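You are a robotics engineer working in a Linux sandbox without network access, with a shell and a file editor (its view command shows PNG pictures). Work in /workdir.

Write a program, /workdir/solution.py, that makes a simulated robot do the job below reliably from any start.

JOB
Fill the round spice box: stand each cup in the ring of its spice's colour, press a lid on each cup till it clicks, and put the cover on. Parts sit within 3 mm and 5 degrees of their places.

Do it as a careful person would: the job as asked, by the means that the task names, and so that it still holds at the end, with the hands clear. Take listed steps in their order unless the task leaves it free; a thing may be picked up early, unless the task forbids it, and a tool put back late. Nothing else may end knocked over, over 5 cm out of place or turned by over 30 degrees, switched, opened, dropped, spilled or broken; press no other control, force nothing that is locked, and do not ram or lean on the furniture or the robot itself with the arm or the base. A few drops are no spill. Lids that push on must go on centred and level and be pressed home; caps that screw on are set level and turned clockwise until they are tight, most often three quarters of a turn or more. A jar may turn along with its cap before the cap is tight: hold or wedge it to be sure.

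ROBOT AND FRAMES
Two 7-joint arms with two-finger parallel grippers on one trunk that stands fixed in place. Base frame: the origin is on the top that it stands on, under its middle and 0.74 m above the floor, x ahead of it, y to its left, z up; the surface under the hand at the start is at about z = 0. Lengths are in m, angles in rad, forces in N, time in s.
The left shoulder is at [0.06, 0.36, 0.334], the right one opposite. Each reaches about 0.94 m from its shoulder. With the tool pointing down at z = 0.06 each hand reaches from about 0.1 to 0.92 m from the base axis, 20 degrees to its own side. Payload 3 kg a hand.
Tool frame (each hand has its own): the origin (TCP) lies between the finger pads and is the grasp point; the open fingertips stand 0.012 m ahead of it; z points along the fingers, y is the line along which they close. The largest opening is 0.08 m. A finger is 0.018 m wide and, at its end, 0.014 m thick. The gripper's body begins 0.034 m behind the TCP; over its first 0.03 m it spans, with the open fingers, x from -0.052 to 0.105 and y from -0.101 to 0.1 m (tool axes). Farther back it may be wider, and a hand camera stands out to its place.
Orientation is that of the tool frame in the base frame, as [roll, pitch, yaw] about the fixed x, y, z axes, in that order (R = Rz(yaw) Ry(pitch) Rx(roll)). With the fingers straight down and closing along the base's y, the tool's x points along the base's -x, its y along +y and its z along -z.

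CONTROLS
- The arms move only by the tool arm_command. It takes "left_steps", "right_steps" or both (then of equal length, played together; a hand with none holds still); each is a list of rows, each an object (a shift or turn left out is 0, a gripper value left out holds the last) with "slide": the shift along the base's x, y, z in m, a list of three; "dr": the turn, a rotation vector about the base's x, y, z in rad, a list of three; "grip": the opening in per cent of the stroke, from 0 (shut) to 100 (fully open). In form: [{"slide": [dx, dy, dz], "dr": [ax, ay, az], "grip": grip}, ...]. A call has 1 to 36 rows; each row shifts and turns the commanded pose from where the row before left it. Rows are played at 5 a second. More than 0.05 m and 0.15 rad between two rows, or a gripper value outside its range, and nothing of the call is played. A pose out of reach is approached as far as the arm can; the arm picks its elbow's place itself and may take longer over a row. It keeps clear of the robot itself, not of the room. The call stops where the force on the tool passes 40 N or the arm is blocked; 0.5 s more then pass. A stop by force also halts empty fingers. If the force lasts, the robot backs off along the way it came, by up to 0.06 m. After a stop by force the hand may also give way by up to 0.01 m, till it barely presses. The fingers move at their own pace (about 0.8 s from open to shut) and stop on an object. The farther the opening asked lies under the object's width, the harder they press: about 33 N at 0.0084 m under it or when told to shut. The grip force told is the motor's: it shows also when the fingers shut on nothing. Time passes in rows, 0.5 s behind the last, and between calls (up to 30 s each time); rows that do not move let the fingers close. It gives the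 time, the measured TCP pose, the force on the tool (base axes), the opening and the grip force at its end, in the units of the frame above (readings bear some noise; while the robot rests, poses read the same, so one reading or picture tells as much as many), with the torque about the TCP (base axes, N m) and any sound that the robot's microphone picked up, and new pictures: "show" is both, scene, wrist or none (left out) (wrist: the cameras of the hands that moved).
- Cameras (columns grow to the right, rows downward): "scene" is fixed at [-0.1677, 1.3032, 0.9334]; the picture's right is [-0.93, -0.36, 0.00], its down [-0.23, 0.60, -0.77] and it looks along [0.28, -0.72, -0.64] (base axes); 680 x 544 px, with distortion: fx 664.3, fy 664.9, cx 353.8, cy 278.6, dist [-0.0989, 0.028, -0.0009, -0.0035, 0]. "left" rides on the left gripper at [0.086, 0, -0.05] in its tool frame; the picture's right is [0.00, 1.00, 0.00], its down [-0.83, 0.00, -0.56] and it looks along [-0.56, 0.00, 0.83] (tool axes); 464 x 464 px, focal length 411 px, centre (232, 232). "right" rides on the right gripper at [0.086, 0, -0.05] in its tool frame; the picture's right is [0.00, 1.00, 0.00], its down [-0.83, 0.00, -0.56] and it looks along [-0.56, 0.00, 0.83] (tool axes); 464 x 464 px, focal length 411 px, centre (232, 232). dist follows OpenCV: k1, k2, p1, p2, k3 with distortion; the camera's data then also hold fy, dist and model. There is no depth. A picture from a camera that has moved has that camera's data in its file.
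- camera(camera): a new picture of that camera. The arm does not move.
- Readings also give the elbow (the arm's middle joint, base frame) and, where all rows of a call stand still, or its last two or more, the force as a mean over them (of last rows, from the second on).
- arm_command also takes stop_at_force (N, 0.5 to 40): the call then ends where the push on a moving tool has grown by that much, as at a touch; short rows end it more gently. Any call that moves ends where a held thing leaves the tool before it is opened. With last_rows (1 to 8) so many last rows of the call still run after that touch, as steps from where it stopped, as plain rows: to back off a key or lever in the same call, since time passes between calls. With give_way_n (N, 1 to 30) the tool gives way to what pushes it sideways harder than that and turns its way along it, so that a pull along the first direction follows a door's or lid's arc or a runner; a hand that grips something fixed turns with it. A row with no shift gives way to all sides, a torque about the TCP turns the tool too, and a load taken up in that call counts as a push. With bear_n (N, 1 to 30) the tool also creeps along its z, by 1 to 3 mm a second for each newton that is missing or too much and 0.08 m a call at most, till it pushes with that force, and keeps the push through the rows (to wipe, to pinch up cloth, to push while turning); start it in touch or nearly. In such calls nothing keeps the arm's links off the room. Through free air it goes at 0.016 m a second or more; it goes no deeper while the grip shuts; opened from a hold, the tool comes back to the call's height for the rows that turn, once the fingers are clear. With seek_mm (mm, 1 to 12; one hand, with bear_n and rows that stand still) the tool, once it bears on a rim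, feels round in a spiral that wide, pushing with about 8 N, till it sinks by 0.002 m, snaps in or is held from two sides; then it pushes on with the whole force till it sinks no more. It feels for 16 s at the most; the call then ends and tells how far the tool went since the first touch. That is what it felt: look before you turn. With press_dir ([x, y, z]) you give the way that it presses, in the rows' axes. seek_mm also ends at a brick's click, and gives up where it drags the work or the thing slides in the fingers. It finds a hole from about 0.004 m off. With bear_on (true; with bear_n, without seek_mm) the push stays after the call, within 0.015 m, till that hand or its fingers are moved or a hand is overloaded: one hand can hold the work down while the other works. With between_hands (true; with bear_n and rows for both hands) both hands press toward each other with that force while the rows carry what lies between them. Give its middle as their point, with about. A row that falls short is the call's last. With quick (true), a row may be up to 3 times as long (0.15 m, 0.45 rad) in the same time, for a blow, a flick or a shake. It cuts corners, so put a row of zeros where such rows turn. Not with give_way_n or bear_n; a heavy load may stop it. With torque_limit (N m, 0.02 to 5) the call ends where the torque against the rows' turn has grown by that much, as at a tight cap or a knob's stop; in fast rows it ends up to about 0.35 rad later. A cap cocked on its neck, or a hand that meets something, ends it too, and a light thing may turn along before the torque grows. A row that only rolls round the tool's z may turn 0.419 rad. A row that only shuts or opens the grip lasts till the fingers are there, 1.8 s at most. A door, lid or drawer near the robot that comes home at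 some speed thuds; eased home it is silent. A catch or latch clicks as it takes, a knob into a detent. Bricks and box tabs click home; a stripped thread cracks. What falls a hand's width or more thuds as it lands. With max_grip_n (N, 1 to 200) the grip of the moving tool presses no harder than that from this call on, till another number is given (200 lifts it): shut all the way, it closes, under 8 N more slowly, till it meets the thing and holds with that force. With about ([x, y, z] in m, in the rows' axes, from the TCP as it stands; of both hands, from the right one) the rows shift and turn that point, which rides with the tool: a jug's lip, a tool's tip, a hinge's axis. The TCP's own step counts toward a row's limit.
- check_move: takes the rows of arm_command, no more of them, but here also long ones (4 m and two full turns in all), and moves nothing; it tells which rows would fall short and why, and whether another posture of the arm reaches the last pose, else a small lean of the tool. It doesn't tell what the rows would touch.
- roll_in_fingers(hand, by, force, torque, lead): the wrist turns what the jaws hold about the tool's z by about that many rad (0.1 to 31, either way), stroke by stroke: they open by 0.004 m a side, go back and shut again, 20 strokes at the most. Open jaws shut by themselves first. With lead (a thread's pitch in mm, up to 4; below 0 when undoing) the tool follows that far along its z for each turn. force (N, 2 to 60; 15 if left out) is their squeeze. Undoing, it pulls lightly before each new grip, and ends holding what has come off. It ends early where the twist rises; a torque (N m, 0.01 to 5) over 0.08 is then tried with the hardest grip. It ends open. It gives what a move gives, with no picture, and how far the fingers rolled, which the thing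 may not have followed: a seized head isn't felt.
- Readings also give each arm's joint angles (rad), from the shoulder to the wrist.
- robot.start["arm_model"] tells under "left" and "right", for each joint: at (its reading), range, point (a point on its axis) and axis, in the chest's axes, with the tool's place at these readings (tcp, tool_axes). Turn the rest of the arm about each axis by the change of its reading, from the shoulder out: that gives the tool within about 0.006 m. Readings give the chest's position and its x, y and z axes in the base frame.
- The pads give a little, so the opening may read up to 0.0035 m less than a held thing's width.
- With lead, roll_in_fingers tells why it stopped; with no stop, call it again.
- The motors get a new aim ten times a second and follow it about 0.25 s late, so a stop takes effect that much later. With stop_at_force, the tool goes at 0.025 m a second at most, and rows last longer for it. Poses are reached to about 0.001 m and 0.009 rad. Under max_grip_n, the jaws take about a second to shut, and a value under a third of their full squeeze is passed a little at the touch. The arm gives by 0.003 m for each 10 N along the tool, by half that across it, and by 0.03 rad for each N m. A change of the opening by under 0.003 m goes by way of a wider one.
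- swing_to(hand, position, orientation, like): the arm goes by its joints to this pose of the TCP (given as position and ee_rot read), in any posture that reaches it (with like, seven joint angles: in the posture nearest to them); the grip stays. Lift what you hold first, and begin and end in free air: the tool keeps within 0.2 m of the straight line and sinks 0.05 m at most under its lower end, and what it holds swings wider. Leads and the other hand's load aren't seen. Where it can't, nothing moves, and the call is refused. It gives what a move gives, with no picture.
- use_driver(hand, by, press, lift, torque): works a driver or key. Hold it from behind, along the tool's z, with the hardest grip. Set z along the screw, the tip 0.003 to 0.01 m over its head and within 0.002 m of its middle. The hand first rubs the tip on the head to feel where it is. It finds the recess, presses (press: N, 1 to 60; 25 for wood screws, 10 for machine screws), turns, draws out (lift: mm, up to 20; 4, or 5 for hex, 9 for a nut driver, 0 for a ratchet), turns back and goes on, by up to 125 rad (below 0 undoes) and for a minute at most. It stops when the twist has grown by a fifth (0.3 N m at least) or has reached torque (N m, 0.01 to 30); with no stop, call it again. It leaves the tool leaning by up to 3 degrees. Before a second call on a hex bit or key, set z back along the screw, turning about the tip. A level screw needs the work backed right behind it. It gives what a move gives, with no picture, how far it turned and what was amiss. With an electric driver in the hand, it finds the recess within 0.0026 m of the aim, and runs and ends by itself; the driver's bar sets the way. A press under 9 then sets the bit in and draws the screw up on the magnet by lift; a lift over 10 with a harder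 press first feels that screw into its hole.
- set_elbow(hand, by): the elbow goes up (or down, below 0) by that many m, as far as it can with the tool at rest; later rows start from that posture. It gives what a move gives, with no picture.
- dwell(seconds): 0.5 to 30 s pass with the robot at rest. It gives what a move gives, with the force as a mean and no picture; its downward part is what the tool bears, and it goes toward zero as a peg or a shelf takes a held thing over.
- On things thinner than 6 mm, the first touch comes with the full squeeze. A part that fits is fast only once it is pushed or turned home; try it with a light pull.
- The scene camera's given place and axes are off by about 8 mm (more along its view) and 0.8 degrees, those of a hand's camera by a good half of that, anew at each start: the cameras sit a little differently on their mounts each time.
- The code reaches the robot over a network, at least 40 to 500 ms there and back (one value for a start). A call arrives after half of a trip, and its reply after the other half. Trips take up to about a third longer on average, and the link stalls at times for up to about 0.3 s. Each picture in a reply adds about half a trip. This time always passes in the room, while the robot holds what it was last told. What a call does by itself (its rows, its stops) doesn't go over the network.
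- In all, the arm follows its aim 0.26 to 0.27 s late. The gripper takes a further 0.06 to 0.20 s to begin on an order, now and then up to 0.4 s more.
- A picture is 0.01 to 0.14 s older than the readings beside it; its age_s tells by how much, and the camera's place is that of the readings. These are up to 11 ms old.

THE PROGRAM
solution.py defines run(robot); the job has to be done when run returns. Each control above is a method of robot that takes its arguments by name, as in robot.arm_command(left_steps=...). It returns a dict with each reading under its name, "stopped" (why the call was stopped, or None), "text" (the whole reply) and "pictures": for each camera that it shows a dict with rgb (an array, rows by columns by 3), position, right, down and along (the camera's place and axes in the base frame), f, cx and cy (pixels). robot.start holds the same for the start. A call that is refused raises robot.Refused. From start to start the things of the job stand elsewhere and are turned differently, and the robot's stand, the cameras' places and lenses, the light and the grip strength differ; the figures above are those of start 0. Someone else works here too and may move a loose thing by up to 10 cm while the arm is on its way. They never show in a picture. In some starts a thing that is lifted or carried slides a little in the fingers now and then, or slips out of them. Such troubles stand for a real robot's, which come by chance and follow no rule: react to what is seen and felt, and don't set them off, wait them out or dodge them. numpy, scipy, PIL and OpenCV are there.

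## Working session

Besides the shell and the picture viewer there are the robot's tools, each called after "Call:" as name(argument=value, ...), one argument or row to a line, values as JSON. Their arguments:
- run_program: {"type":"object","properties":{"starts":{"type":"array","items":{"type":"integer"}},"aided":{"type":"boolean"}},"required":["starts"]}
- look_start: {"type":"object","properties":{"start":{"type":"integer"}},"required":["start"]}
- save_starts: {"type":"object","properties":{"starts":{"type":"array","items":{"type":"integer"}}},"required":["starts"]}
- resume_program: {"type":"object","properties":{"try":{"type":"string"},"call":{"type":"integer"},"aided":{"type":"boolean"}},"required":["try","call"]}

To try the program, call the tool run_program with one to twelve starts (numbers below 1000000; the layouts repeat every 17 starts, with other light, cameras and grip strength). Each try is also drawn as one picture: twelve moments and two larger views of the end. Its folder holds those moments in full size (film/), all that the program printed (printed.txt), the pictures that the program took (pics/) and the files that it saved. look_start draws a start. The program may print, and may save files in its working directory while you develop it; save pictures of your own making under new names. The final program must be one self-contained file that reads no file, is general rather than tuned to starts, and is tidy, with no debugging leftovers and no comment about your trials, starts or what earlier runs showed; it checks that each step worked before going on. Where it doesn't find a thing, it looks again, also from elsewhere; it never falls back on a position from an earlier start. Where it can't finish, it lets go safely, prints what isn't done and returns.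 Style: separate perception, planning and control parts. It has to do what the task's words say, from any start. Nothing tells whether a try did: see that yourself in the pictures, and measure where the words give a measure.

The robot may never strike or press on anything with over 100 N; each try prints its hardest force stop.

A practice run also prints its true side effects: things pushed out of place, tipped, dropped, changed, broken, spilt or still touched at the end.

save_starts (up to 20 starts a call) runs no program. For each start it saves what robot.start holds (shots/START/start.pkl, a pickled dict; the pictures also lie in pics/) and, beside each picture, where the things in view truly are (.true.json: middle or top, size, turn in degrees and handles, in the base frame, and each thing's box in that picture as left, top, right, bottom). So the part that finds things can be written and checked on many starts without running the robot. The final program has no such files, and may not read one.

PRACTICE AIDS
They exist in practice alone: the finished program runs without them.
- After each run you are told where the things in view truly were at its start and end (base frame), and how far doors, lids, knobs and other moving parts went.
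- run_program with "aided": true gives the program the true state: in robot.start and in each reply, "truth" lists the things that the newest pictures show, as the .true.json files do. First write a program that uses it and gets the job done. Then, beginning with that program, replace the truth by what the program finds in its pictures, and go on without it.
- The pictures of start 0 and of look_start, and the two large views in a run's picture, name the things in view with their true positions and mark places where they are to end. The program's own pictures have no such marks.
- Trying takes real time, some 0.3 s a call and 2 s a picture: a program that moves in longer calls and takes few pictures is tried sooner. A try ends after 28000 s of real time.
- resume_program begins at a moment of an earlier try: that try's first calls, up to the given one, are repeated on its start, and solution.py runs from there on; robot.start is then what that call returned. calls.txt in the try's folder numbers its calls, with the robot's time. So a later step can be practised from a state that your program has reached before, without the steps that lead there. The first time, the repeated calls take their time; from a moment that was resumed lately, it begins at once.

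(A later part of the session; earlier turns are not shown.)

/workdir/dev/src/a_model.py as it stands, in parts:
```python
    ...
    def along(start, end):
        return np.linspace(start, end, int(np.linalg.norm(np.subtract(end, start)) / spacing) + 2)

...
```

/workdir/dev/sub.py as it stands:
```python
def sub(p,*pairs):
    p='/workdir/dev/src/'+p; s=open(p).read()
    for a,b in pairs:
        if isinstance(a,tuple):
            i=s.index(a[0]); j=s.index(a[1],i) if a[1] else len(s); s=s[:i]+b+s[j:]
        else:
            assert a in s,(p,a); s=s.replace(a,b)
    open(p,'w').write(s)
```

```bash
cd /workdir && awk 'length>120 {print FILENAME": "FNR": "$0}' dev/src/*.py; grep -n "def hand_outline" -A32 dev/src/a_model.py; diff -r dev/src027 dev/src
```

```text
dev/src/a_model.py: 171:     profiles = ((flank, 0.1), (flank * (-1, 1), 0.1), (camera, 0.015), (along((-0.052, -0.042), (-0.052, -0.08)), 0.018))
dev/src/g_job.py: 373:             note("pushed", (self.load.foot_at(self.arms.pose(hand)) - seat) * 1e3, self.arms.clicks, self.arms.force(hand), touched)
164:def hand_outline(opening, spacing=0.035):
165-    """Points on the edges of the gripper and its camera, at most so far apart, and on its fingers; tool frame."""
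166-    def along(start, end):
167-        return np.linspace(start, end, int(np.linalg.norm(np.subtract(end, start)) / spacing) + 2)
168-
169-    flank = np.vstack([along((0.021, -0.034), (0.025, -0.065))[:-1], along((0.025, -0.065), (0.025, -0.099))])
170-    camera = np.vstack([along((0.087, -0.043), (0.105, -0.055))[:-1], along((0.105, -0.055), (0.111, -0.071))])
171-    profiles = ((flank, 0.1), (flank * (-1, 1), 0.1), (camera, 0.015), (along((-0.052, -0.042), (-0.052, -0.08)), 0.018))
172-    body = [(x, y, z) for profile, half_width in profiles for x, z in profile for y in along(-half_width, half_width)]
173-    sections = ((0.012, 0.014), (0.003, 0.014), (-0.006, 0.014), (-0.014, 0.02), (-0.022, 0.026))
174-    fingers = [(x, side * (opening / 2 + share * thick), z) for z, thick in sections for side in (-1, 1)
175-               for x, share in ((-0.009, 0), (0.009, 0), (-0.009, 1), (0, 1), (0.009, 1))]
176-    tips = [(x, side * (opening / 2 + y), 0.012) for x in (-0.009, 0.009) for side in (-1, 1) for y in (0.005, 0.009)]
177-    return np.array(body + fingers + tips)  # so close at the tips that the box's wall can't pass between them
178-
179-
180-# ======================================================================================
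181-# Model: the things
182-# ======================================================================================
183-
184-@dataclass(frozen=True)
185-class Shape:
186-    radius: float
187-    height: float
188-    grip_width: float   # the opening that is read while it is held
189-    grip_height: float  # of the fingertips' lowest corner over its foot
190-    seat: float         # height of its foot when it is in its place
191-
192-
193-SHAPES = {"cup": Shape(0.024, 0.040, 0.047, 0.024, 0.004),
194-          "lid": Shape(0.025, 0.012, 0.0495, 0.0022, 0.037),
195-          "cover": Shape(0.1085, 0.055, 0.029, 0.037, 0.026)}
196-BOX_RADIUS, BOX_BORE, BOX_HEIGHT = 0.1075, 0.1017, 0.035
diff -r dev/src027/a_model.py dev/src/a_model.py
164,169c164,172
< def hand_outline(opening):
<     """Points on the edges of the gripper, its camera and its fingers, in the tool frame."""
<     body = [(x, y, -0.034) for x in (-0.021, 0.021) for y in np.linspace(-0.1, 0.1, 13)]
<     body += [(x, y, z) for x in (-0.025, 0.025) for y in np.linspace(-0.1, 0.1, 7) for z in (-0.065, -0.1)]
<     body += [(-0.052, y, z) for y in (-0.018, 0, 0.018) for z in (-0.042, -0.08)]
<     body += [(x, y, z) for y in (-0.015, 0.015) for x, z in ((0.111, -0.071), (0.105, -0.055), (0.087, -0.043))]
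---
> def hand_outline(opening, spacing=0.035):
>     """Points on the edges of the gripper and its camera, at most so far apart, and on its fingers; tool frame."""
>     def along(start, end):
>         return np.linspace(start, end, int(np.linalg.norm(np.subtract(end, start)) / spacing) + 2)
> 
>     flank = np.vstack([along((0.021, -0.034), (0.025, -0.065))[:-1], along((0.025, -0.065), (0.025, -0.099))])
>     camera = np.vstack([along((0.087, -0.043), (0.105, -0.055))[:-1], along((0.105, -0.055), (0.111, -0.071))])
>     profiles = ((flank, 0.1), (flank * (-1, 1), 0.1), (camera, 0.015), (along((-0.052, -0.042), (-0.052, -0.08)), 0.018))
>     body = [(x, y, z) for profile, half_width in profiles for x, z in profile for y in along(-half_width, half_width)]
173c176,177
<     return np.array(body + fingers)
---
>     tips = [(x, side * (opening / 2 + y), 0.012) for x in (-0.009, 0.009) for side in (-1, 1) for y in (0.005, 0.009)]
>     return np.array(body + fingers + tips)  # so close at the tips that the box's wall can't pass between them
323a328,337
>     refuted: list = field(default_factory=list)  # parts that weren't as they seemed when a hand came for them
> 
>     def is_credible(self, part):
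>         """No part stands in the box's place, or in a fallen one's, or where its like has twice proved false."""
>         def near(others, reach):
>             return [other for other in others if np.linalg.norm((part.foot - other.middle)[:2]) < reach]
> 
>         errors = [other for other in near(self.refuted, 0.012) if (other.kind, other.spice) == (part.kind, part.spice)]
>         return (np.linalg.norm(part.foot - self.box.centre) > BOX_RADIUS + SHAPES[part.kind].radius - 0.015
>                 and not any(other.fallen for other in near(self.parts, 0.03)) and len(errors) < 2)
diff -r dev/src027/d_measure.py dev/src/d_measure.py
8a9
>     "upturned cup": ((0.022, 0.04, 1), (0.024, 0.0378, 0), (0.024, 0.0065, 1)),
16a18
> UPTURNED_LEAD = {"cup": 0.08, "lid": 0.0}  # by so much the upturned outline must suit a picture better
101,104c103,105
< def upturned_lid_at(view, foot, reach):
<     """The lid near this spot of the table as a fallen part, if it lies upside down; else None."""
<     upright, upturned = (locate(view, kind, foot, reach) for kind in ("lid", "upturned lid"))
<     if upturned.score < max(upright.score, FAIR_SCORE):
---
> def seen_upturned(view, part, reach):
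>     """A cup or a lid on the table as a fallen part, if the picture shows it upside down; else None."""
>     if part.kind not in UPTURNED_LEAD:
106c107,111
<     return Part("lid", upturned.foot + SHAPES["lid"].height * UP, trust=CERTAIN, fallen=True, axis=-UP)
---
>     upright, upturned = (locate(view, kind, part.foot, reach) for kind in (part.kind, "upturned " + part.kind))
>     note("upturned?", upright, upturned)
>     if upturned.score < max(upright.score + UPTURNED_LEAD[part.kind], FAIR_SCORE):
>         return None
>     return replace(part, foot=upturned.foot + SHAPES[part.kind].height * UP, trust=CERTAIN, fallen=True, axis=-UP)
150,152c155
<     sighted = [part for part in find_parts(view, view.aim(), half)
<                if np.linalg.norm(part.foot - scene.box.centre) > BOX_RADIUS + SHAPES[part.kind].radius - 0.015
<                and all(np.linalg.norm((part.foot - other.middle)[:2]) > 0.03 for other in scene.parts if other.fallen)]
---
>     sighted = [part for part in find_parts(view, view.aim(), half) if scene.is_credible(part)]
diff -r dev/src027/e_plan.py dev/src/e_plan.py
169c169
<         outline, gap = hand_outline(opening), np.inf
---
>         outline, gap = hand_outline(opening, 0.011), np.inf
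285c285
<                 risk = doubt - 100 * spare + 3 * sum(take.is_like(stance) for stance in failed)
---
>                 risk = doubt - 100 * spare + 8 * sum(take.is_like(stance) for stance in failed)
diff -r dev/src027/g_job.py dev/src/g_job.py
220a221,222
>         if not part.fallen:
>             self.scene.refuted.append(part)
260c262
<         upturned = part.kind == "lid" and upturned_lid_at(view, part.foot, 0.008)
---
>         upturned = seen_upturned(view, part, 0.008)
```

```bash
cd /workdir && python3 - <<'E'
import sys; sys.path.insert(0,'dev')
from sub import sub
p='dev/src/a_model.py'
s=open(p).read()
s=s.replace("""    profiles = ((flank, 0.1), (flank * (-1, 1), 0.1), (camera, 0.015), (along((-0.052, -0.042), (-0.052, -0.08)), 0.018))
""","""    back = along((-0.052, -0.042), (-0.052, -0.08))
    profiles = ((flank, 0.1), (flank * (-1, 1), 0.1), (camera, 0.015), (back, 0.018))
""")
open(p,'w').write(s)
E
python3 dev/final.py; cp solution.py dev/final033.py; cp -r dev/src dev/src033; grep -n "truth\|open(\|pickle\|note" solution.py | head
```

```text
unused ['_', '__init__']
undefined set()
2087 lines; 0 long
```

Call:
run_program(
  starts=[124,125,126,127,128,129,130,131,132,133,134,135],
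)

```text
start 124: the program ran to its end; ended at 1277 s after 659 calls; force stops 0; side effects: none; picture: runs/033_start124/film.png
truly, at the start (base frame, m): round spice box middle [0.335, 0.44, 0.018], turned -90.0 degrees; salt cup middle [0.456, 0.1, 0.02], turned -79.0 degrees; turmeric cup middle [0.363, 0.241, 0.02], turned -161.0 degrees; chilli cup middle [0.105, 0.106, 0.02], turned -159.0 degrees; cardamom cup middle [0.294, 0.08, 0.02], turned 149.0 degrees; pepper cup middle [0.181, 0.483, 0.02], turned -94.0 degrees; coriander cup middle [0.152, 0.233, 0.02], turned -118.0 degrees; cinnamon cup middle [0.502, 0.329, 0.02], turned 27.0 degrees; box cover middle [0.425, 0.678, 0.028], turned 93.0 degrees; cup lid middle [0.502, 0.469, 0.006], turned 57.0 degrees; cup lid middle [0.464, 0.213, 0.006], turned -164.0 degrees; cup lid middle [0.053, 0.596, 0.006], turned -15.0 degrees; cup lid middle [0.27, 0.225, 0.006], turned -87.0 degrees; cup lid middle [0.174, 0.615, 0.006], turned -110.0 degrees; cup lid middle [0.12, 0.764, 0.006], turned 25.0 degrees; cup lid middle [0.341, 0.853, 0.006], turned 25.0 degrees
truly, at the end (base frame, m): round spice box middle [0.33, 0.441, 0.018], turned -91.0 degrees; salt cup middle [0.33, 0.442, 0.024], turned -42.0 degrees; turmeric cup middle [0.274, 0.474, 0.024], turned -148.0 degrees; chilli cup middle [0.275, 0.411, 0.024], turned 81.0 degrees; cardamom cup middle [0.329, 0.377, 0.024], turned 165.0 degrees; pepper cup middle [0.384, 0.41, 0.024], turned -130.0 degrees; coriander cup middle [0.386, 0.473, 0.024], turned -104.0 degrees; cinnamon cup middle [0.331, 0.505, 0.024], turned -34.0 degrees; box cover middle [0.329, 0.441, 0.054], turned 70.0 degrees; cup lid middle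 [0.331, 0.505, 0.043], turned -176.0 degrees; cup lid middle [0.33, 0.442, 0.043], turned -143.0 degrees; cup lid middle [0.274, 0.474, 0.043], turned -83.0 degrees; cup lid middle [0.386, 0.473, 0.043], turned -5.0 degrees; cup lid middle [0.384, 0.41, 0.043], turned 160.0 degrees; cup lid middle [0.275, 0.411, 0.043], turned 2.0 degrees; cup lid middle [0.329, 0.377, 0.043], turned -52.0 degrees
truly, parts that move: brown mailer right lid wing turns from 90 (shut) to 0 (open) degrees: 0 at the start, 0 to 0 on the way, 0 at the end
pepper cup: it isn't where it was seen
lid: things aren't placed as they were
lid: the box or the hold isn't as planned
Done.

start 125: the program ran to its end; ended at 989 s after 552 calls; force stops 0; side effects: none; picture: runs/033_start125/film.png
truly, at the start (base frame, m): round spice box middle [0.335, -0.063, 0.018], turned -85.0 degrees; salt cup middle [0.346, -0.231, 0.02], turned -131.0 degrees; turmeric cup middle [0.506, -0.082, 0.02], turned -71.0 degrees; chilli cup middle [0.106, -0.009, 0.02], turned 76.0 degrees; cardamom cup middle [0.325, -0.352, 0.02], turned -88.0 degrees; pepper cup middle [0.265, -0.255, 0.02], turned 62.0 degrees; coriander cup middle [0.434, -0.248, 0.02], turned 99.0 degrees; cinnamon cup middle [0.475, -0.345, 0.02], turned 153.0 degrees; box cover middle [0.414, 0.179, 0.028], turned 91.0 degrees; cup lid middle [0.482, -0.448, 0.006], turned 170.0 degrees; cup lid middle [0.329, -0.496, 0.006], turned 128.0 degrees; cup lid middle [0.137, 0.105, 0.006], turned 100.0 degrees; cup lid middle [0.244, 0.119, 0.006], turned -51.0 degrees; cup lid middle [0.194, 0.325, 0.006], turned 22.0 degrees; cup lid middle [0.07, 0.217, 0.006], turned 144.0 degrees; cup lid middle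 [0.305, 0.347, 0.006], turned 157.0 degrees
truly, at the end (base frame, m): round spice box middle [0.335, -0.063, 0.018], turned -85.0 degrees; salt cup middle [0.335, -0.062, 0.024], turned -128.0 degrees; turmeric cup middle [0.278, -0.036, 0.024], turned -81.0 degrees; chilli cup middle [0.283, -0.099, 0.024], turned 141.0 degrees; cardamom cup middle [0.34, -0.126, 0.024], turned -47.0 degrees; pepper cup middle [0.393, -0.09, 0.024], turned 66.0 degrees; coriander cup middle [0.388, -0.027, 0.024], turned 171.0 degrees; cinnamon cup middle [0.331, 0.0, 0.024], turned -157.0 degrees; box cover middle [0.336, -0.062, 0.054], turned 43.0 degrees; cup lid middle [0.388, -0.027, 0.043], turned -125.0 degrees; cup lid middle [0.283, -0.099, 0.043], turned -69.0 degrees; cup lid middle [0.278, -0.036, 0.043], turned 113.0 degrees; cup lid middle [0.393, -0.09, 0.043], turned -61.0 degrees; cup lid middle [0.331, 0.0, 0.043], turned 3.0 degrees; cup lid middle [0.34, -0.126, 0.043], turned -46.0 degrees; cup lid middle [0.335, -0.062, 0.043], turned -155.0 degrees
Done.

start 126: the program ran to its end; ended at 1376 s after 718 calls; force stops 0; side effects: none; picture: runs/033_start126/film.png
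truly, at the start (base frame, m): round spice box middle [0.323, 0.347, 0.018], turned -91.0 degrees; salt cup middle [0.523, -0.014, 0.02], turned -27.0 degrees; turmeric cup middle [0.18, -0.071, 0.02], turned 13.0 degrees; chilli cup middle [0.117, 0.238, 0.02], turned -131.0 degrees; cardamom cup middle [0.423, -0.101, 0.02], turned 159.0 degrees; pepper cup middle [0.387, 0.141, 0.02], turned 111.0 degrees; coriander cup middle [0.448, 0.049, 0.02], turned 173.0 degrees; cinnamon cup middle [0.478, 0.262, 0.02], turned -9.0 degrees; box cover middle [0.4, 0.598, 0.028], turned 90.0 degrees; cup lid middle [0.101, 0.058, 0.006], turned -105.0 degrees; cup lid middle [0.265, 0.148, 0.006], turned 160.0 degrees; cup lid middle [0.148, 0.475, 0.006], turned -132.0 degrees; cup lid middle [0.134, 0.619, 0.006], turned -113.0 degrees; cup lid middle [0.473, 0.753, 0.006], turned 168.0 degrees; cup lid middle [0.175, 0.72, 0.006], turned 68.0 degrees; cup lid middle [0.36, 0.759, 0.006], turned 119.0 degrees
truly, at the end (base frame, m): round spice box middle [0.323, 0.347, 0.018], turned -91.0 degrees; salt cup middle [0.324, 0.347, 0.024], turned 38.0 degrees; turmeric cup middle [0.27, 0.379, 0.024], turned -78.0 degrees; chilli cup middle [0.268, 0.317, 0.024], turned -27.0 degrees; cardamom cup middle [0.323, 0.284, 0.024], turned -149.0 degrees; pepper cup middle [0.378, 0.315, 0.024], turned 96.0 degrees; coriander cup middle [0.378, 0.377, 0.024], turned -99.0 degrees; cinnamon cup middle [0.325, 0.411, 0.024], turned 70.0 degrees; box cover middle [0.324, 0.347, 0.054], turned 81.0 degrees; cup lid middle [0.378, 0.315, 0.043], turned -165.0 degrees; cup lid middle [0.324, 0.347, 0.043], turned 172.0 degrees; cup lid middle [0.378, 0.377, 0.043], turned 70.0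 degrees; cup lid middle [0.325, 0.411, 0.043], turned 139.0 degrees; cup lid middle [0.27, 0.379, 0.043], turned -178.0 degrees; cup lid middle [0.323, 0.284, 0.043], turned -46.0 degrees; cup lid middle [0.268, 0.317, 0.043], turned 6.0 degrees
cover: things aren't placed as they were
cover: things aren't placed as they were
Done.

start 127: the program ran to its end; ended at 1021 s after 547 calls; force stops 0; side effects: none; picture: runs/033_start127/film.png
truly, at the start (base frame, m): round spice box middle [0.335, -0.06, 0.018], turned -90.0 degrees; salt cup middle [0.249, -0.285, 0.02], turned 42.0 degrees; turmeric cup middle [0.197, -0.419, 0.02], turned -65.0 degrees; chilli cup middle [0.49, -0.182, 0.02], turned 9.0 degrees; cardamom cup middle [0.335, -0.303, 0.02], turned 102.0 degrees; pepper cup middle [0.466, -0.38, 0.02], turned 99.0 degrees; coriander cup middle [0.312, -0.209, 0.02], turned 85.0 degrees; cinnamon cup middle [0.476, -0.257, 0.02], turned 180.0 degrees; box cover middle [0.409, 0.194, 0.028], turned 86.0 degrees; cup lid middle [0.169, -0.23, 0.006], turned -15.0 degrees; cup lid middle [0.315, -0.433, 0.006], turned -49.0 degrees; cup lid middle [0.168, 0.133, 0.006], turned 113.0 degrees; cup lid middle [0.129, -0.085, 0.006], turned -69.0 degrees; cup lid middle [0.249, 0.388, 0.006], turned 11.0 degrees; cup lid middle [0.245, 0.293, 0.006], turned 100.0 degrees; cup lid middle [0.171, 0.27, 0.006], turned 11.0 degrees
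truly, at the end (base frame, m): round spice box middle [0.336, -0.061, 0.018], turned -90.0 degrees; salt cup middle [0.337, -0.06, 0.024], turned 80.0 degrees; turmeric cup middle [0.281, -0.029, 0.024], turned -103.0 degrees; chilli cup middle [0.281, -0.093, 0.024], turned 54.0 degrees; cardamom cup middle [0.336, -0.124, 0.024], turned 116.0 degrees; pepper cup middle [0.392, -0.093, 0.024], turned 115.0 degrees; coriander cup middle [0.391, -0.028, 0.024], turned 49.0 degrees; cinnamon cup middle [0.337, 0.003, 0.024], turned -128.0 degrees; box cover middle [0.336, -0.061, 0.054], turned 124.0 degrees; cup lid middle [0.337, -0.06, 0.043], turned 23.0 degrees; cup lid middle [0.337, 0.003, 0.043], turned 41.0 degrees; cup lid middle [0.281, -0.029, 0.043], turned 67.0 degrees; cup lid middle [0.336, -0.124, 0.043], turned -46.0 degrees; cup lid middle [0.391, -0.028, 0.043], turned -91.0 degrees; cup lid middle [0.392, -0.093, 0.043], turned -42.0 degrees; cup lid middle [0.281, -0.093, 0.043], turned 131.0 degrees
Done.

start 128: the program ran to its end; ended at 1173 s after 639 calls; force stops 0; side effects: none; picture: runs/033_start128/film.png
truly, at the start (base frame, m): round spice box middle [0.323, 0.35, 0.018], turned -83.0 degrees; salt cup middle [0.211, -0.013, 0.02], turned -165.0 degrees; turmeric cup middle [0.377, 0.034, 0.02], turned 149.0 degrees; chilli cup middle [0.371, 0.173, 0.02], turned 176.0 degrees; cardamom cup middle [0.274, 0.069, 0.02], turned 73.0 degrees; pepper cup middle [0.044, 0.176, 0.02], turned 148.0 degrees; coriander cup middle [0.484, 0.439, 0.02], turned 175.0 degrees; cinnamon cup middle [0.492, 0.14, 0.02], turned -70.0 degrees; box cover middle [0.419, 0.597, 0.028], turned 91.0 degrees; cup lid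 middle [0.475, -0.006, 0.006], turned -78.0 degrees; cup lid middle [0.247, 0.186, 0.006], turned -6.0 degrees; cup lid middle [0.257, 0.571, 0.006], turned 13.0 degrees; cup lid middle [0.132, 0.208, 0.006], turned -81.0 degrees; cup lid middle [0.147, 0.573, 0.006], turned 126.0 degrees; cup lid middle [0.2, 0.764, 0.006], turned 105.0 degrees; leaflet middle [0.663, 0.3, 0.133], turned -89.0 degrees
truly, at the end (base frame, m): round spice box middle [0.323, 0.351, 0.018], turned -83.0 degrees; salt cup middle [0.322, 0.35, 0.024], turned 148.0 degrees; turmeric cup middle [0.265, 0.375, 0.024], turned 96.0 degrees; chilli cup middle [0.272, 0.313, 0.024], turned -117.0 degrees; cardamom cup middle [0.331, 0.287, 0.024], turned 111.0 degrees; pepper cup middle [0.382, 0.325, 0.024], turned -137.0 degrees; coriander cup middle [0.373, 0.389, 0.024], turned 54.0 degrees; cinnamon cup middle [0.316, 0.414, 0.024], turned 3.0 degrees; box cover middle [0.323, 0.35, 0.054], turned 38.0 degrees; cup lid middle [0.322, 0.35, 0.043], turned -28.0 degrees; cup lid middle [0.316, 0.414, 0.043], turned -7.0 degrees; cup lid middle [0.331, 0.287, 0.043], turned -33.0 degrees; cup lid middle [0.265, 0.375, 0.043], turned -44.0 degrees; cup lid middle [0.382, 0.325, 0.043], turned -9.0 degrees; cup lid middle [0.272, 0.313, 0.043], turned -48.0 degrees; cup lid middle [0.373, 0.389, 0.043], turned -10.0 degrees
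Done.

start 129: the program ran to its end; ended at 970 s after 594 calls; force stops 0; side effects: none; picture: runs/033_start129/film.png
truly, at the start (base frame, m): round spice box middle [0.335, 0.04, 0.018], turned -90.0 degrees; salt cup middle [0.093, -0.143, 0.02], turned -38.0 degrees; turmeric cup middle [0.495, -0.067, 0.02], turned -49.0 degrees; chilli cup middle [0.4, -0.184, 0.02], turned -127.0 degrees; cardamom cup middle [0.391, -0.341, 0.02], turned 12.0 degrees; pepper cup middle [0.183, -0.121, 0.02], turned -81.0 degrees; coriander cup middle [0.208, -0.207, 0.02], turned 116.0 degrees; cinnamon cup middle [0.171, -0.018, 0.02], turned 106.0 degrees; box cover middle [0.406, 0.312, 0.028], turned 88.0 degrees; cup lid middle [0.497, 0.053, 0.006], turned 130.0 degrees; cup lid middle [0.545, -0.225, 0.006], turned 179.0 degrees; cup lid middle [0.095, 0.236, 0.006], turned 47.0 degrees; cup lid middle [0.149, 0.1, 0.006], turned -113.0 degrees; cup lid middle [0.21, 0.381, 0.006], turned -9.0 degrees; cup lid middle [0.163, 0.475, 0.006], turned -76.0 degrees; cup lid middle [0.187, 0.204, 0.006], turned 15.0 degrees
truly, at the end (base frame, m): round spice box middle [0.335, 0.041, 0.018], turned -90.0 degrees; salt cup middle [0.336, 0.041, 0.024], turned 6.0 degrees; turmeric cup middle [0.281, 0.074, 0.024], turned -50.0 degrees; chilli cup middle [0.279, 0.009, 0.024], turned -90.0 degrees; cardamom cup middle [0.334, -0.022, 0.024], turned 19.0 degrees; pepper cup middle [0.389, 0.009, 0.024], turned -14.0 degrees; coriander cup middle [0.391, 0.073, 0.024], turned 146.0 degrees; cinnamon cup middle [0.335, 0.104, 0.024], turned 61.0 degrees; box cover middle [0.335, 0.041, 0.054], turned 43.0 degrees; cup lid middle [0.389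, 0.009, 0.043], turned 99.0 degrees; cup lid middle [0.334, -0.022, 0.043], turned 171.0 degrees; cup lid middle [0.335, 0.104, 0.043], turned 93.0 degrees; cup lid middle [0.391, 0.073, 0.043], turned 154.0 degrees; cup lid middle [0.336, 0.041, 0.043], turned -180.0 degrees; cup lid middle [0.279, 0.009, 0.043], turned 126.0 degrees; cup lid middle [0.281, 0.074, 0.043], turned 6.0 degrees
Done.

start 130: the program ran to its end; ended at 1216 s after 679 calls; force stops 0; side effects: none; picture: runs/033_start130/film.png
truly, at the start (base frame, m): round spice box middle [0.336, 0.128, 0.018], turned -90.0 degrees; salt cup middle [0.294, -0.112, 0.02], turned -175.0 degrees; turmeric cup middle [0.179, -0.243, 0.02], turned -169.0 degrees; chilli cup middle [0.246, -0.046, 0.02], turned -89.0 degrees; cardamom cup middle [0.421, -0.031, 0.02], turned -86.0 degrees; pepper cup middle [0.308, -0.207, 0.02], turned -14.0 degrees; coriander cup middle [0.405, -0.104, 0.02], turned 87.0 degrees; cinnamon cup middle [0.554, -0.173, 0.02], turned 146.0 degrees; box cover middle [0.398, 0.371, 0.028], turned 94.0 degrees; cup lid middle [0.171, -0.106, 0.006], turned -92.0 degrees; cup lid middle [0.466, -0.208, 0.006], turned -95.0 degrees; cup lid middle [0.138, 0.217, 0.006], turned -69.0 degrees; cup lid middle [0.18, 0.13, 0.006], turned -21.0 degrees; cup lid middle [0.199, 0.408, 0.006], turned 110.0 degrees; cup lid middle [0.192, 0.3, 0.006], turned 159.0 degrees; cup lid middle [0.246, 0.57, 0.006], turned -76.0 degrees
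truly, at the end (base frame, m): round spice box middle [0.336, 0.128, 0.018], turned -90.0 degrees; salt cup middle [0.337, 0.128, 0.024], turned -172.0 degrees; turmeric cup middle [0.282, 0.16, 0.024], turned -109.0 degrees; chilli cup middle [0.282, 0.096, 0.024], turned -74.0 degrees; cardamom cup middle [0.336, 0.063, 0.024], turned -56.0 degrees; pepper cup middle [0.391, 0.095, 0.024], turned 30.0 degrees; coriander cup middle [0.391, 0.158, 0.024], turned 111.0 degrees; cinnamon cup middle [0.338, 0.191, 0.024], turned -142.0 degrees; box cover middle [0.336, 0.127, 0.054], turned 94.0 degrees; cup lid middle [0.391, 0.158, 0.043], turned -70.0 degrees; cup lid middle [0.337, 0.128, 0.043], turned -31.0 degrees; cup lid middle [0.336, 0.063, 0.043], turned -99.0 degrees; cup lid middle [0.338, 0.191, 0.043], turned -64.0 degrees; cup lid middle [0.391, 0.095, 0.043], turned -66.0 degrees; cup lid middle [0.282, 0.16, 0.043], turned 152.0 degrees; cup lid middle [0.282, 0.096, 0.043], turned 112.0 degrees
coriander cup: it isn't where it was seen
Done.

start 131: the program ran to its end; ended at 969 s after 571 calls; force stops 0; side effects: none; picture: runs/033_start131/film.png
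truly, at the start (base frame, m): round spice box middle [0.342, 0.152, 0.018], turned -91.0 degrees; salt cup middle [0.403, -0.282, 0.02], turned 130.0 degrees; turmeric cup middle [0.12, -0.088, 0.02], turned -134.0 degrees; chilli cup middle [0.138, 0.033, 0.02], turned 104.0 degrees; cardamom cup middle [0.123, -0.173, 0.02], turned 47.0 degrees; pepper cup middle [0.353, -0.16, 0.02], turned -108.0 degrees; coriander cup middle [0.303, -0.019, 0.02], turned 141.0 degrees; cinnamon cup middle [0.392, -0.06, 0.02], turned -94.0 degrees; box cover middle [0.402, 0.425, 0.028], turned 91.0 degrees; cup lid middle [0.477, -0.15, 0.006], turned -62.0 degrees; cup lid middle [0.265, -0.213, 0.006], turned 23.0 degrees; cup lid middle [0.056, 0.169, 0.006], turned 21.0 degrees; cup lid middle [0.141, 0.135, 0.006], turned -161.0 degrees; cup lid middle [0.205, 0.544, 0.006], turned -15.0 degrees; cup lid middle [0.356, 0.605, 0.006], turned 64.0 degrees; leaflet middle [0.628, 0.034, 0.133], turned -90.0 degrees
truly, at the end (base frame, m): round spice box middle [0.342, 0.152, 0.018], turned -91.0 degrees; salt cup middle [0.342, 0.152, 0.024], turned -176.0 degrees; turmeric cup middle [0.288, 0.185, 0.024], turned -106.0 degrees; chilli cup middle [0.286, 0.121, 0.024], turned 82.0 degrees; cardamom cup middle [0.341, 0.09, 0.024], turned -150.0 degrees; pepper cup middle [0.396, 0.12, 0.024], turned -64.0 degrees; coriander cup middle [0.398, 0.182, 0.024], turned 154.0 degrees; cinnamon cup middle [0.344, 0.216, 0.024], turned -43.0 degrees; box cover middle [0.342, 0.151, 0.054], turned 75.0 degrees; cup lid middle [0.288, 0.185, 0.043], turned -34.0 degrees; cup lid middle [0.286, 0.121, 0.043], turned 29.0 degrees; cup lid middle [0.341, 0.09, 0.043], turned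 -72.0 degrees; cup lid middle [0.342, 0.152, 0.043], turned 141.0 degrees; cup lid middle [0.396, 0.12, 0.043], turned -106.0 degrees; cup lid middle [0.398, 0.182, 0.043], turned -79.0 degrees; cup lid middle [0.344, 0.216, 0.043], turned -35.0 degrees
Done.

start 132: the program ran to its end; ended at 1179 s after 620 calls; force stops 0; side effects: none; picture: runs/033_start132/film.png
truly, at the start (base frame, m): round spice box middle [0.329, 0.454, 0.018], turned -91.0 degrees; salt cup middle [0.514, 0.031, 0.02], turned 152.0 degrees; turmeric cup middle [0.397, 0.252, 0.02], turned 90.0 degrees; chilli cup middle [0.531, 0.29, 0.02], turned 112.0 degrees; cardamom cup middle [0.283, 0.206, 0.02], turned -99.0 degrees; pepper cup middle [0.314, 0.283, 0.02], turned -68.0 degrees; coriander cup middle [0.529, 0.182, 0.02], turned 68.0 degrees; cinnamon cup middle [0.431, 0.034, 0.02], turned -125.0 degrees; box cover middle [0.4, 0.698, 0.028], turned 90.0 degrees; cup lid middle [0.148, 0.16, 0.006], turned -1.0 degrees; cup lid middle [0.378, 0.164, 0.006], turned -154.0 degrees; cup lid middle [0.291, 0.867, 0.006], turned -30.0 degrees; cup lid middle [0.2, 0.661, 0.006], turned 162.0 degrees; cup lid middle [0.093, 0.529, 0.006], turned 81.0 degrees; cup lid middle [0.174, 0.745, 0.006], turned -54.0 degrees; cup lid middle [0.029, 0.724, 0.006], turned -69.0 degrees
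truly, at the end (base frame, m): round spice box middle [0.328, 0.455, 0.018], turned -91.0 degrees; salt cup middle [0.328, 0.454, 0.024], turned -178.0 degrees; turmeric cup middle [0.273, 0.487, 0.024], turned 135.0 degrees; chilli cup middle [0.272, 0.424, 0.024], turned -115.0 degrees; cardamom cup middle [0.327, 0.392, 0.024], turned -93.0 degrees; pepper cup middle [0.382, 0.422, 0.024], turned 11.0 degrees; coriander cup middle [0.385, 0.486, 0.024], turned 157.0 degrees; cinnamon cup middle [0.329, 0.518, 0.024], turned -50.0 degrees; box cover middle [0.328, 0.454, 0.054], turned 24.0 degrees; cup lid middle [0.385, 0.486, 0.043], turned 103.0 degrees; cup lid middle [0.328, 0.454, 0.043], turned -87.0 degrees; cup lid middle [0.272, 0.424, 0.043], turned -61.0 degrees; cup lid middle [0.329, 0.518, 0.043], turned 136.0 degrees; cup lid middle [0.273, 0.487, 0.043], turned 5.0 degrees; cup lid middle [0.382, 0.422, 0.043], turned -152.0 degrees; cup lid middle [0.327, 0.392, 0.043], turned -168.0 degrees
Done.

start 133: the program ran to its end; ended at 1143 s after 670 calls; force stops 0; side effects: none; picture: runs/033_start133/film.png
truly, at the start (base frame, m): round spice box middle [0.359, 0.253, 0.018], turned -96.0 degrees; salt cup middle [0.175, -0.122, 0.02], turned -115.0 degrees; turmeric cup middle [0.18, -0.206, 0.02], turned 5.0 degrees; chilli cup middle [0.164, 0.086, 0.02], turned 25.0 degrees; cardamom cup middle [0.534, -0.046, 0.02], turned 93.0 degrees; pepper cup middle [0.098, 0.172, 0.02], turned -79.0 degrees; coriander cup middle [0.278, -0.143, 0.02], turned -48.0 degrees; cinnamon cup middle [0.507, 0.033, 0.02], turned -70.0 degrees; box cover middle [0.422, 0.509, 0.028], turned 86.0 degrees; cup lid middle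 [0.383, 0.031, 0.006], turned -11.0 degrees; cup lid middle [0.407, -0.11, 0.006], turned 169.0 degrees; cup lid middle [0.244, 0.467, 0.006], turned 119.0 degrees; cup lid middle [0.166, 0.272, 0.006], turned -2.0 degrees; cup lid middle [0.256, 0.675, 0.006], turned -36.0 degrees; cup lid middle [0.402, 0.677, 0.006], turned 134.0 degrees; leaflet middle [0.66, 0.301, 0.133], turned -92.0 degrees
truly, at the end (base frame, m): round spice box middle [0.359, 0.253, 0.018], turned -96.0 degrees; salt cup middle [0.359, 0.254, 0.024], turned -113.0 degrees; turmeric cup middle [0.307, 0.291, 0.024], turned 133.0 degrees; chilli cup middle [0.3, 0.229, 0.024], turned -33.0 degrees; cardamom cup middle [0.352, 0.19, 0.024], turned 109.0 degrees; pepper cup middle [0.411, 0.216, 0.024], turned 160.0 degrees; coriander cup middle [0.417, 0.28, 0.024], turned -55.0 degrees; cinnamon cup middle [0.365, 0.317, 0.024], turned -18.0 degrees; box cover middle [0.358, 0.254, 0.054], turned 74.0 degrees; cup lid middle [0.359, 0.254, 0.043], turned 5.0 degrees; cup lid middle [0.3, 0.229, 0.043], turned -113.0 degrees; cup lid middle [0.352, 0.19, 0.043], turned 31.0 degrees; cup lid middle [0.417, 0.28, 0.043], turned -60.0 degrees; cup lid middle [0.365, 0.317, 0.043], turned -99.0 degrees; cup lid middle [0.307, 0.291, 0.043], turned -139.0 degrees; cup lid middle [0.411, 0.216, 0.043], turned 82.0 degrees
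salt cup: it isn't where it was seen
Done.

start 134: the program ran to its end; ended at 1547 s after 741 calls; force stops 0; side effects: none; picture: runs/033_start134/film.png
truly, at the start (base frame, m): round spice box middle [0.327, -0.049, 0.018], turned -89.0 degrees; salt cup middle [0.397, -0.276, 0.02], turned -148.0 degrees; turmeric cup middle [0.302, -0.261, 0.02], turned 97.0 degrees; chilli cup middle [0.162, -0.138, 0.02], turned -9.0 degrees; cardamom cup middle [0.255, -0.372, 0.02], turned 8.0 degrees; pepper cup middle [0.488, -0.489, 0.02], turned 125.0 degrees; coriander cup middle [0.108, -0.05, 0.02], turned -149.0 degrees; cinnamon cup middle [0.531, -0.327, 0.02], turned 71.0 degrees; box cover middle [0.404, 0.224, 0.028], turned 88.0 degrees; cup lid middle [0.41, -0.364, 0.006], turned -42.0 degrees; cup lid middle [0.381, -0.464, 0.006], turned 76.0 degrees; cup lid middle [0.042, 0.237, 0.006], turned -146.0 degrees; cup lid middle [0.186, -0.22, 0.006], turned -19.0 degrees; cup lid middle [0.162, 0.25, 0.006], turned 65.0 degrees; cup lid middle [0.154, 0.144, 0.006], turned -46.0 degrees; cup lid middle [0.243, 0.299, 0.006], turned 72.0 degrees
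truly, at the end (base frame, m): round spice box middle [0.327, -0.049, 0.018], turned -89.0 degrees; salt cup middle [0.328, -0.049, 0.024], turned -147.0 degrees; turmeric cup middle [0.272, -0.017, 0.024], turned 128.0 degrees; chilli cup middle [0.273, -0.081, 0.024], turned 21.0 degrees; cardamom cup middle [0.328, -0.111, 0.024], turned 46.0 degrees; pepper cup middle [0.383, -0.08, 0.024], turned -151.0 degrees; coriander cup middle [0.381, -0.015, 0.024], turned -36.0 degrees; cinnamon cup middle [0.326, 0.015, 0.024], turned 144.0 degrees; box cover middle [0.327, -0.048, 0.054], turned 26.0 degrees; cup lid middle [0.328, -0.049, 0.043], turned -49.0 degrees; cup lid middle [0.328, -0.111, 0.043], turned 128.0 degrees; cup lid middle [0.273, -0.081, 0.043], turned -160.0 degrees; cup lid middle [0.383, -0.08, 0.043], turned -11.0 degrees; cup lid middle [0.326, 0.015, 0.043], turned 82.0 degrees; cup lid middle [0.272, -0.017, 0.043], turned -37.0 degrees; cup lid middle [0.381, -0.015, 0.043], turned 42.0 degrees
chilli cup: it isn't where it was seen
cover: it has left the fingers
cover: it isn't where it was seen
cover: it isn't where it was seen
Done.

start 135: the program ran to its end; ended at 914 s after 552 calls; force stops 0; side effects: none; picture: runs/033_start135/film.png
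truly, at the start (base frame, m): round spice box middle [0.323, 0.035, 0.018], turned -85.0 degrees; salt cup middle [0.5, -0.204, 0.02], turned 89.0 degrees; turmeric cup middle [0.426, -0.249, 0.02], turned -76.0 degrees; chilli cup middle [0.163, -0.147, 0.02], turned 93.0 degrees; cardamom cup middle [0.265, -0.304, 0.02], turned -153.0 degrees; pepper cup middle [0.337, -0.189, 0.02], turned 110.0 degrees; coriander cup middle [0.559, -0.346, 0.02], turned -149.0 degrees; cinnamon cup middle [0.513, 0.026, 0.02], turned -143.0 degrees; box cover middle [0.372, 0.302, 0.028], turned 97.0 degrees; cup lid middle [0.424, -0.164, 0.006], turned 122.0 degrees; cup lid middle [0.443, -0.361, 0.006], turned -40.0 degrees; cup lid middle [0.107, 0.077, 0.006], turned 170.0 degrees; cup lid middle [0.093, 0.155, 0.006], turned 113.0 degrees; cup lid middle [0.199, 0.45, 0.006], turned -44.0 degrees; cup lid middle [0.197, 0.284, 0.006], turned 91.0 degrees; cup lid middle [0.298, 0.489, 0.006], turned -11.0 degrees
truly, at the end (base frame, m): round spice box middle [0.323, 0.035, 0.018], turned -85.0 degrees; salt cup middle [0.323, 0.036, 0.024], turned 134.0 degrees; turmeric cup middle [0.266, 0.061, 0.024], turned -39.0 degrees; chilli cup middle [0.271, -0.003, 0.024], turned 107.0 degrees; cardamom cup middle [0.329, -0.028, 0.024], turned -103.0 degrees; pepper cup middle [0.381, 0.008, 0.024], turned 123.0 degrees; coriander cup middle [0.375, 0.071, 0.024], turned -130.0 degrees; cinnamon cup middle [0.317, 0.098, 0.024], turned -34.0 degrees; box cover middle [0.323, 0.035, 0.054], turned 67.0 degrees; cup lid middle [0.323, 0.036, 0.043], turned 144.0 degrees; cup lid middle [0.271, -0.003, 0.043], turned -25.0 degrees; cup lid middle [0.329, -0.028, 0.043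], turned 70.0 degrees; cup lid middle [0.381, 0.008, 0.043], turned 44.0 degrees; cup lid middle [0.266, 0.061, 0.043], turned -158.0 degrees; cup lid middle [0.375, 0.071, 0.043], turned 51.0 degrees; cup lid middle [0.317, 0.098, 0.043], turned -88.0 degrees
Done.
```

View /workdir/runs/033_start134/film.png

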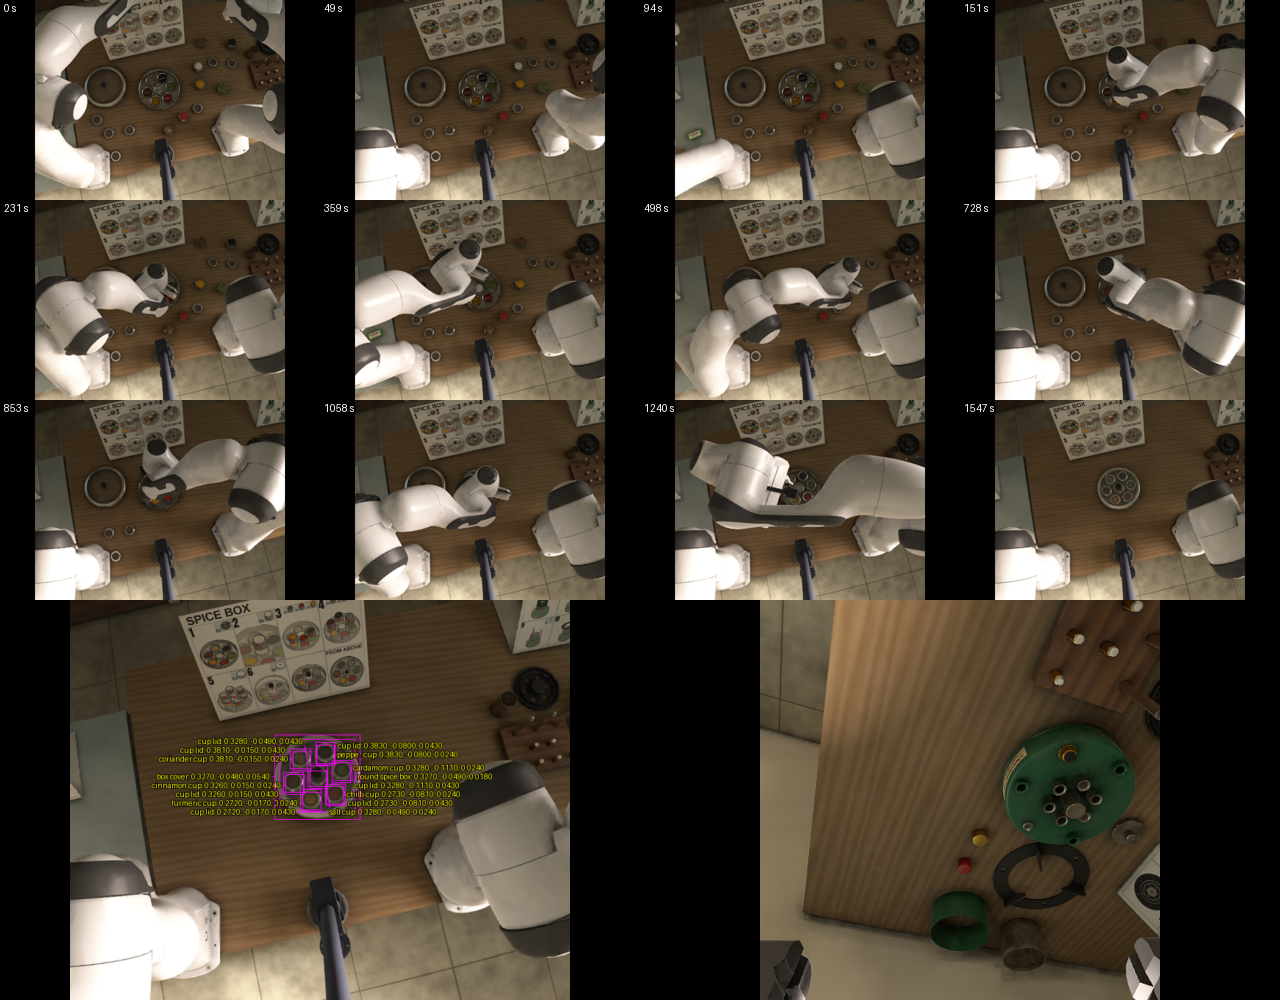

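View /workdir/runs/033_start124/film.png

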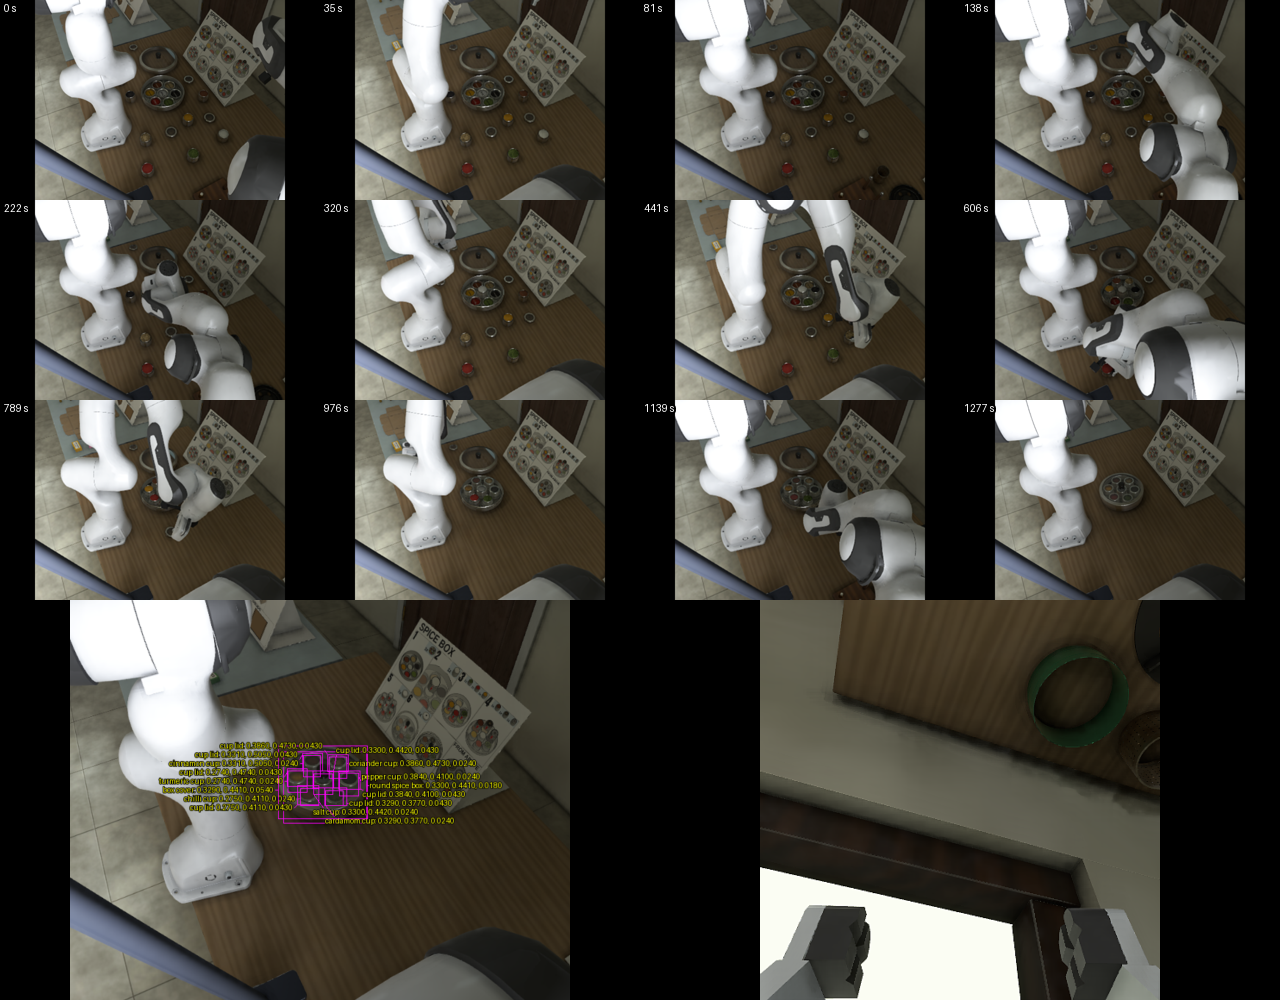

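```bash
cd /workdir; ls runs/033_start124; cat dev/drops.py; head -30 runs/033_start124/calls.txt
```

```text
calls.txt
film
film.png
pics
printed.txt
solution.py
exec(open('/workdir/dev/rp.py').read())
import os,re
def drops(pat='021*'):
  for d in sorted(glob.glob('/workdir/runs/'+pat)):
    R=Run(os.path.basename(d)+'/'); known=[]
    for l in open(d+'/notes.txt'):
        m=re.search(r'DROP (\w+) (\S+) (\d) (\w+) pics (\d+) (\d+) at (.*)',l)
        if not m: continue
        kind,spice,ring,mode,a,b,at=m.groups(); a,b,at=int(a),int(b),np.array(eval(at)); spice=spice.strip('-')
        T={tuple(np.round(t['centre'],2)) if kind=='lid' else t['name']:t for i in range(a,b) for t in R.truth(i,spice+' cup' if spice else 'lid')}.values()
        before=[np.array(t['centre']) for i in range(max(a-3,0),a) for t in R.truth(i,'lid')] if kind=='lid' and mode!='table' else []
        T=[t for t in T if all(np.linalg.norm(t['centre']-c)>0.004 for c in before+known)]
        t=min(T,key=lambda t:np.linalg.norm(t['centre']-at)) if T else None
        if t and kind=='lid': known.append(np.array(t['centre']))
        yield dict(R=R,run=os.path.basename(d),kind=kind,spice=spice,ring=int(ring),mode=mode,pics=list(range(a,b)),at=at,t=t)
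1 1.4 s arm_command
2 2.6 s arm_command
3 5.5 s swing_to
4 8.0 s swing_to
5 11.0 s swing_to
6 12.3 s dwell
7 12.7 s camera
8 15.6 s swing_to
9 16.9 s dwell
10 17.2 s camera
11 19.3 s swing_to
12 20.6 s dwell
13 20.9 s camera
14 24.0 s swing_to
15 25.4 s dwell
16 25.7 s camera
17 27.6 s swing_to
18 28.9 s dwell
19 29.2 s camera
20 32.3 s swing_to
21 34.7 s swing_to
22 36.0 s dwell
23 36.4 s camera
24 39.5 s swing_to
25 41.6 s swing_to
26 43.1 s swing_to
27 44.4 s dwell
28 44.7 s camera
29 47.3 s swing_to
30 48.6 s dwell
```

```bash
cd /workdir && grep -n "things aren't placed as they were\|the box or the hold isn't as planned" -B22 -A6 dev/src/g_job.py | head -150; ls runs/033_start124/pics | wc -l
```

```text
252-        """Where the picture shows the part, which should still stand about where it was seen."""
253-        fix = locate(view, part.kind, part.foot, reach)
254-        note("place", fix, (fix.foot - part.foot) * 1e3)
255-        if fix.score < least_score:
256-            self.lose(part, "it isn't where it was seen")
257-        return fix.foot
258-
259-    def lined_up(self, part, stance):
260-        """The stance moved to where a picture from above the part shows it."""
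261-        view = self.arms.picture(stance.grip.hand)
262-        upturned = seen_upturned(view, part, 0.008)
263-        if upturned:
264-            self.scene.remove(part)
265-            self.scene.parts.append(upturned)
266-            raise Setback("it lies upside down")
267-        part.foot = self.check_place(view, part, 0.008, FAIR_SCORE)
268-        update_parts(self.scene, view, 0.15)
269-        if part.kind == "cup" and spice_in(view, part.foot) not in (part.spice, None):
270-            self.lose(part, "it holds another spice")
271-        shift = np.linalg.norm((part.foot - stance.foot)[:2])
272-        stance = replace(stance, foot=part.foot + stance.foot[2] * UP)
273-        if shift > 0.012 or not self.planner.still_fits(stance, self.scene, part):
274:            raise Setback("things aren't placed as they were")
275-        return stance
276-
277-    def descend(self, part, stance):
278-        """Bring the open fingers down round a part, with a look at each stage of the way if it stands upright."""
279-        hand = stance.grip.hand
280-        low, rotation = stance.grip.tool_poses(stance.foot + 0.004 * UP, stance.yaw)
--
330-        if not self.planner.still_fits(stance, self.scene):
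331-            raise Setback("the spot for it isn't free")
332-        free = self.lower(stance.foot, stance.yaw, 0.005)
333-        self.arms.push_down(hand, 0.008, TOUCH_FORCE)
334-        foot = self.load.foot_at(self.arms.pose(hand)) * LEVEL
335-        if self.load.askew or not free:
336-            self.lost_at = foot
337-        else:
338-            self.scene.parts.append(Part(kind, foot, spice, trust=CERTAIN))
339-        self.let_go()
340-
341-    def find_seat(self, view, stance, ring):
342-        """Where the load's foot is to go, by a picture from above the seat."""
343-        kind, view = self.load.kind, view.past(self.load)
344-        box = locate_box(view, self.scene.box)
345-        if box is None:
346-            self.find_box_again()
347-            raise Setback("the box has been moved")
348-        self.scene.box, seat = box, locate_seat(view, box, kind, ring)
349-        note("box", (seat - stance.foot) * 1e3)
350-        if (np.linalg.norm(seat - stance.foot) > 0.012 or abs(self.load.lean - stance.grip.lean) > 0.1
351-                or not self.planner.seat_stances(self.load, self.scene, ring, np.array([stance.yaw]))):
352:            raise Setback("the box or the hold isn't as planned")
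353-        return seat
354-
355-    def push_home(self, seat):
356-        """Push the load down on its seat and work it in where it catches.
357-
358-        A lid is home when it clicks, a cup when it stops at the right depth. The cover may rest
252
```

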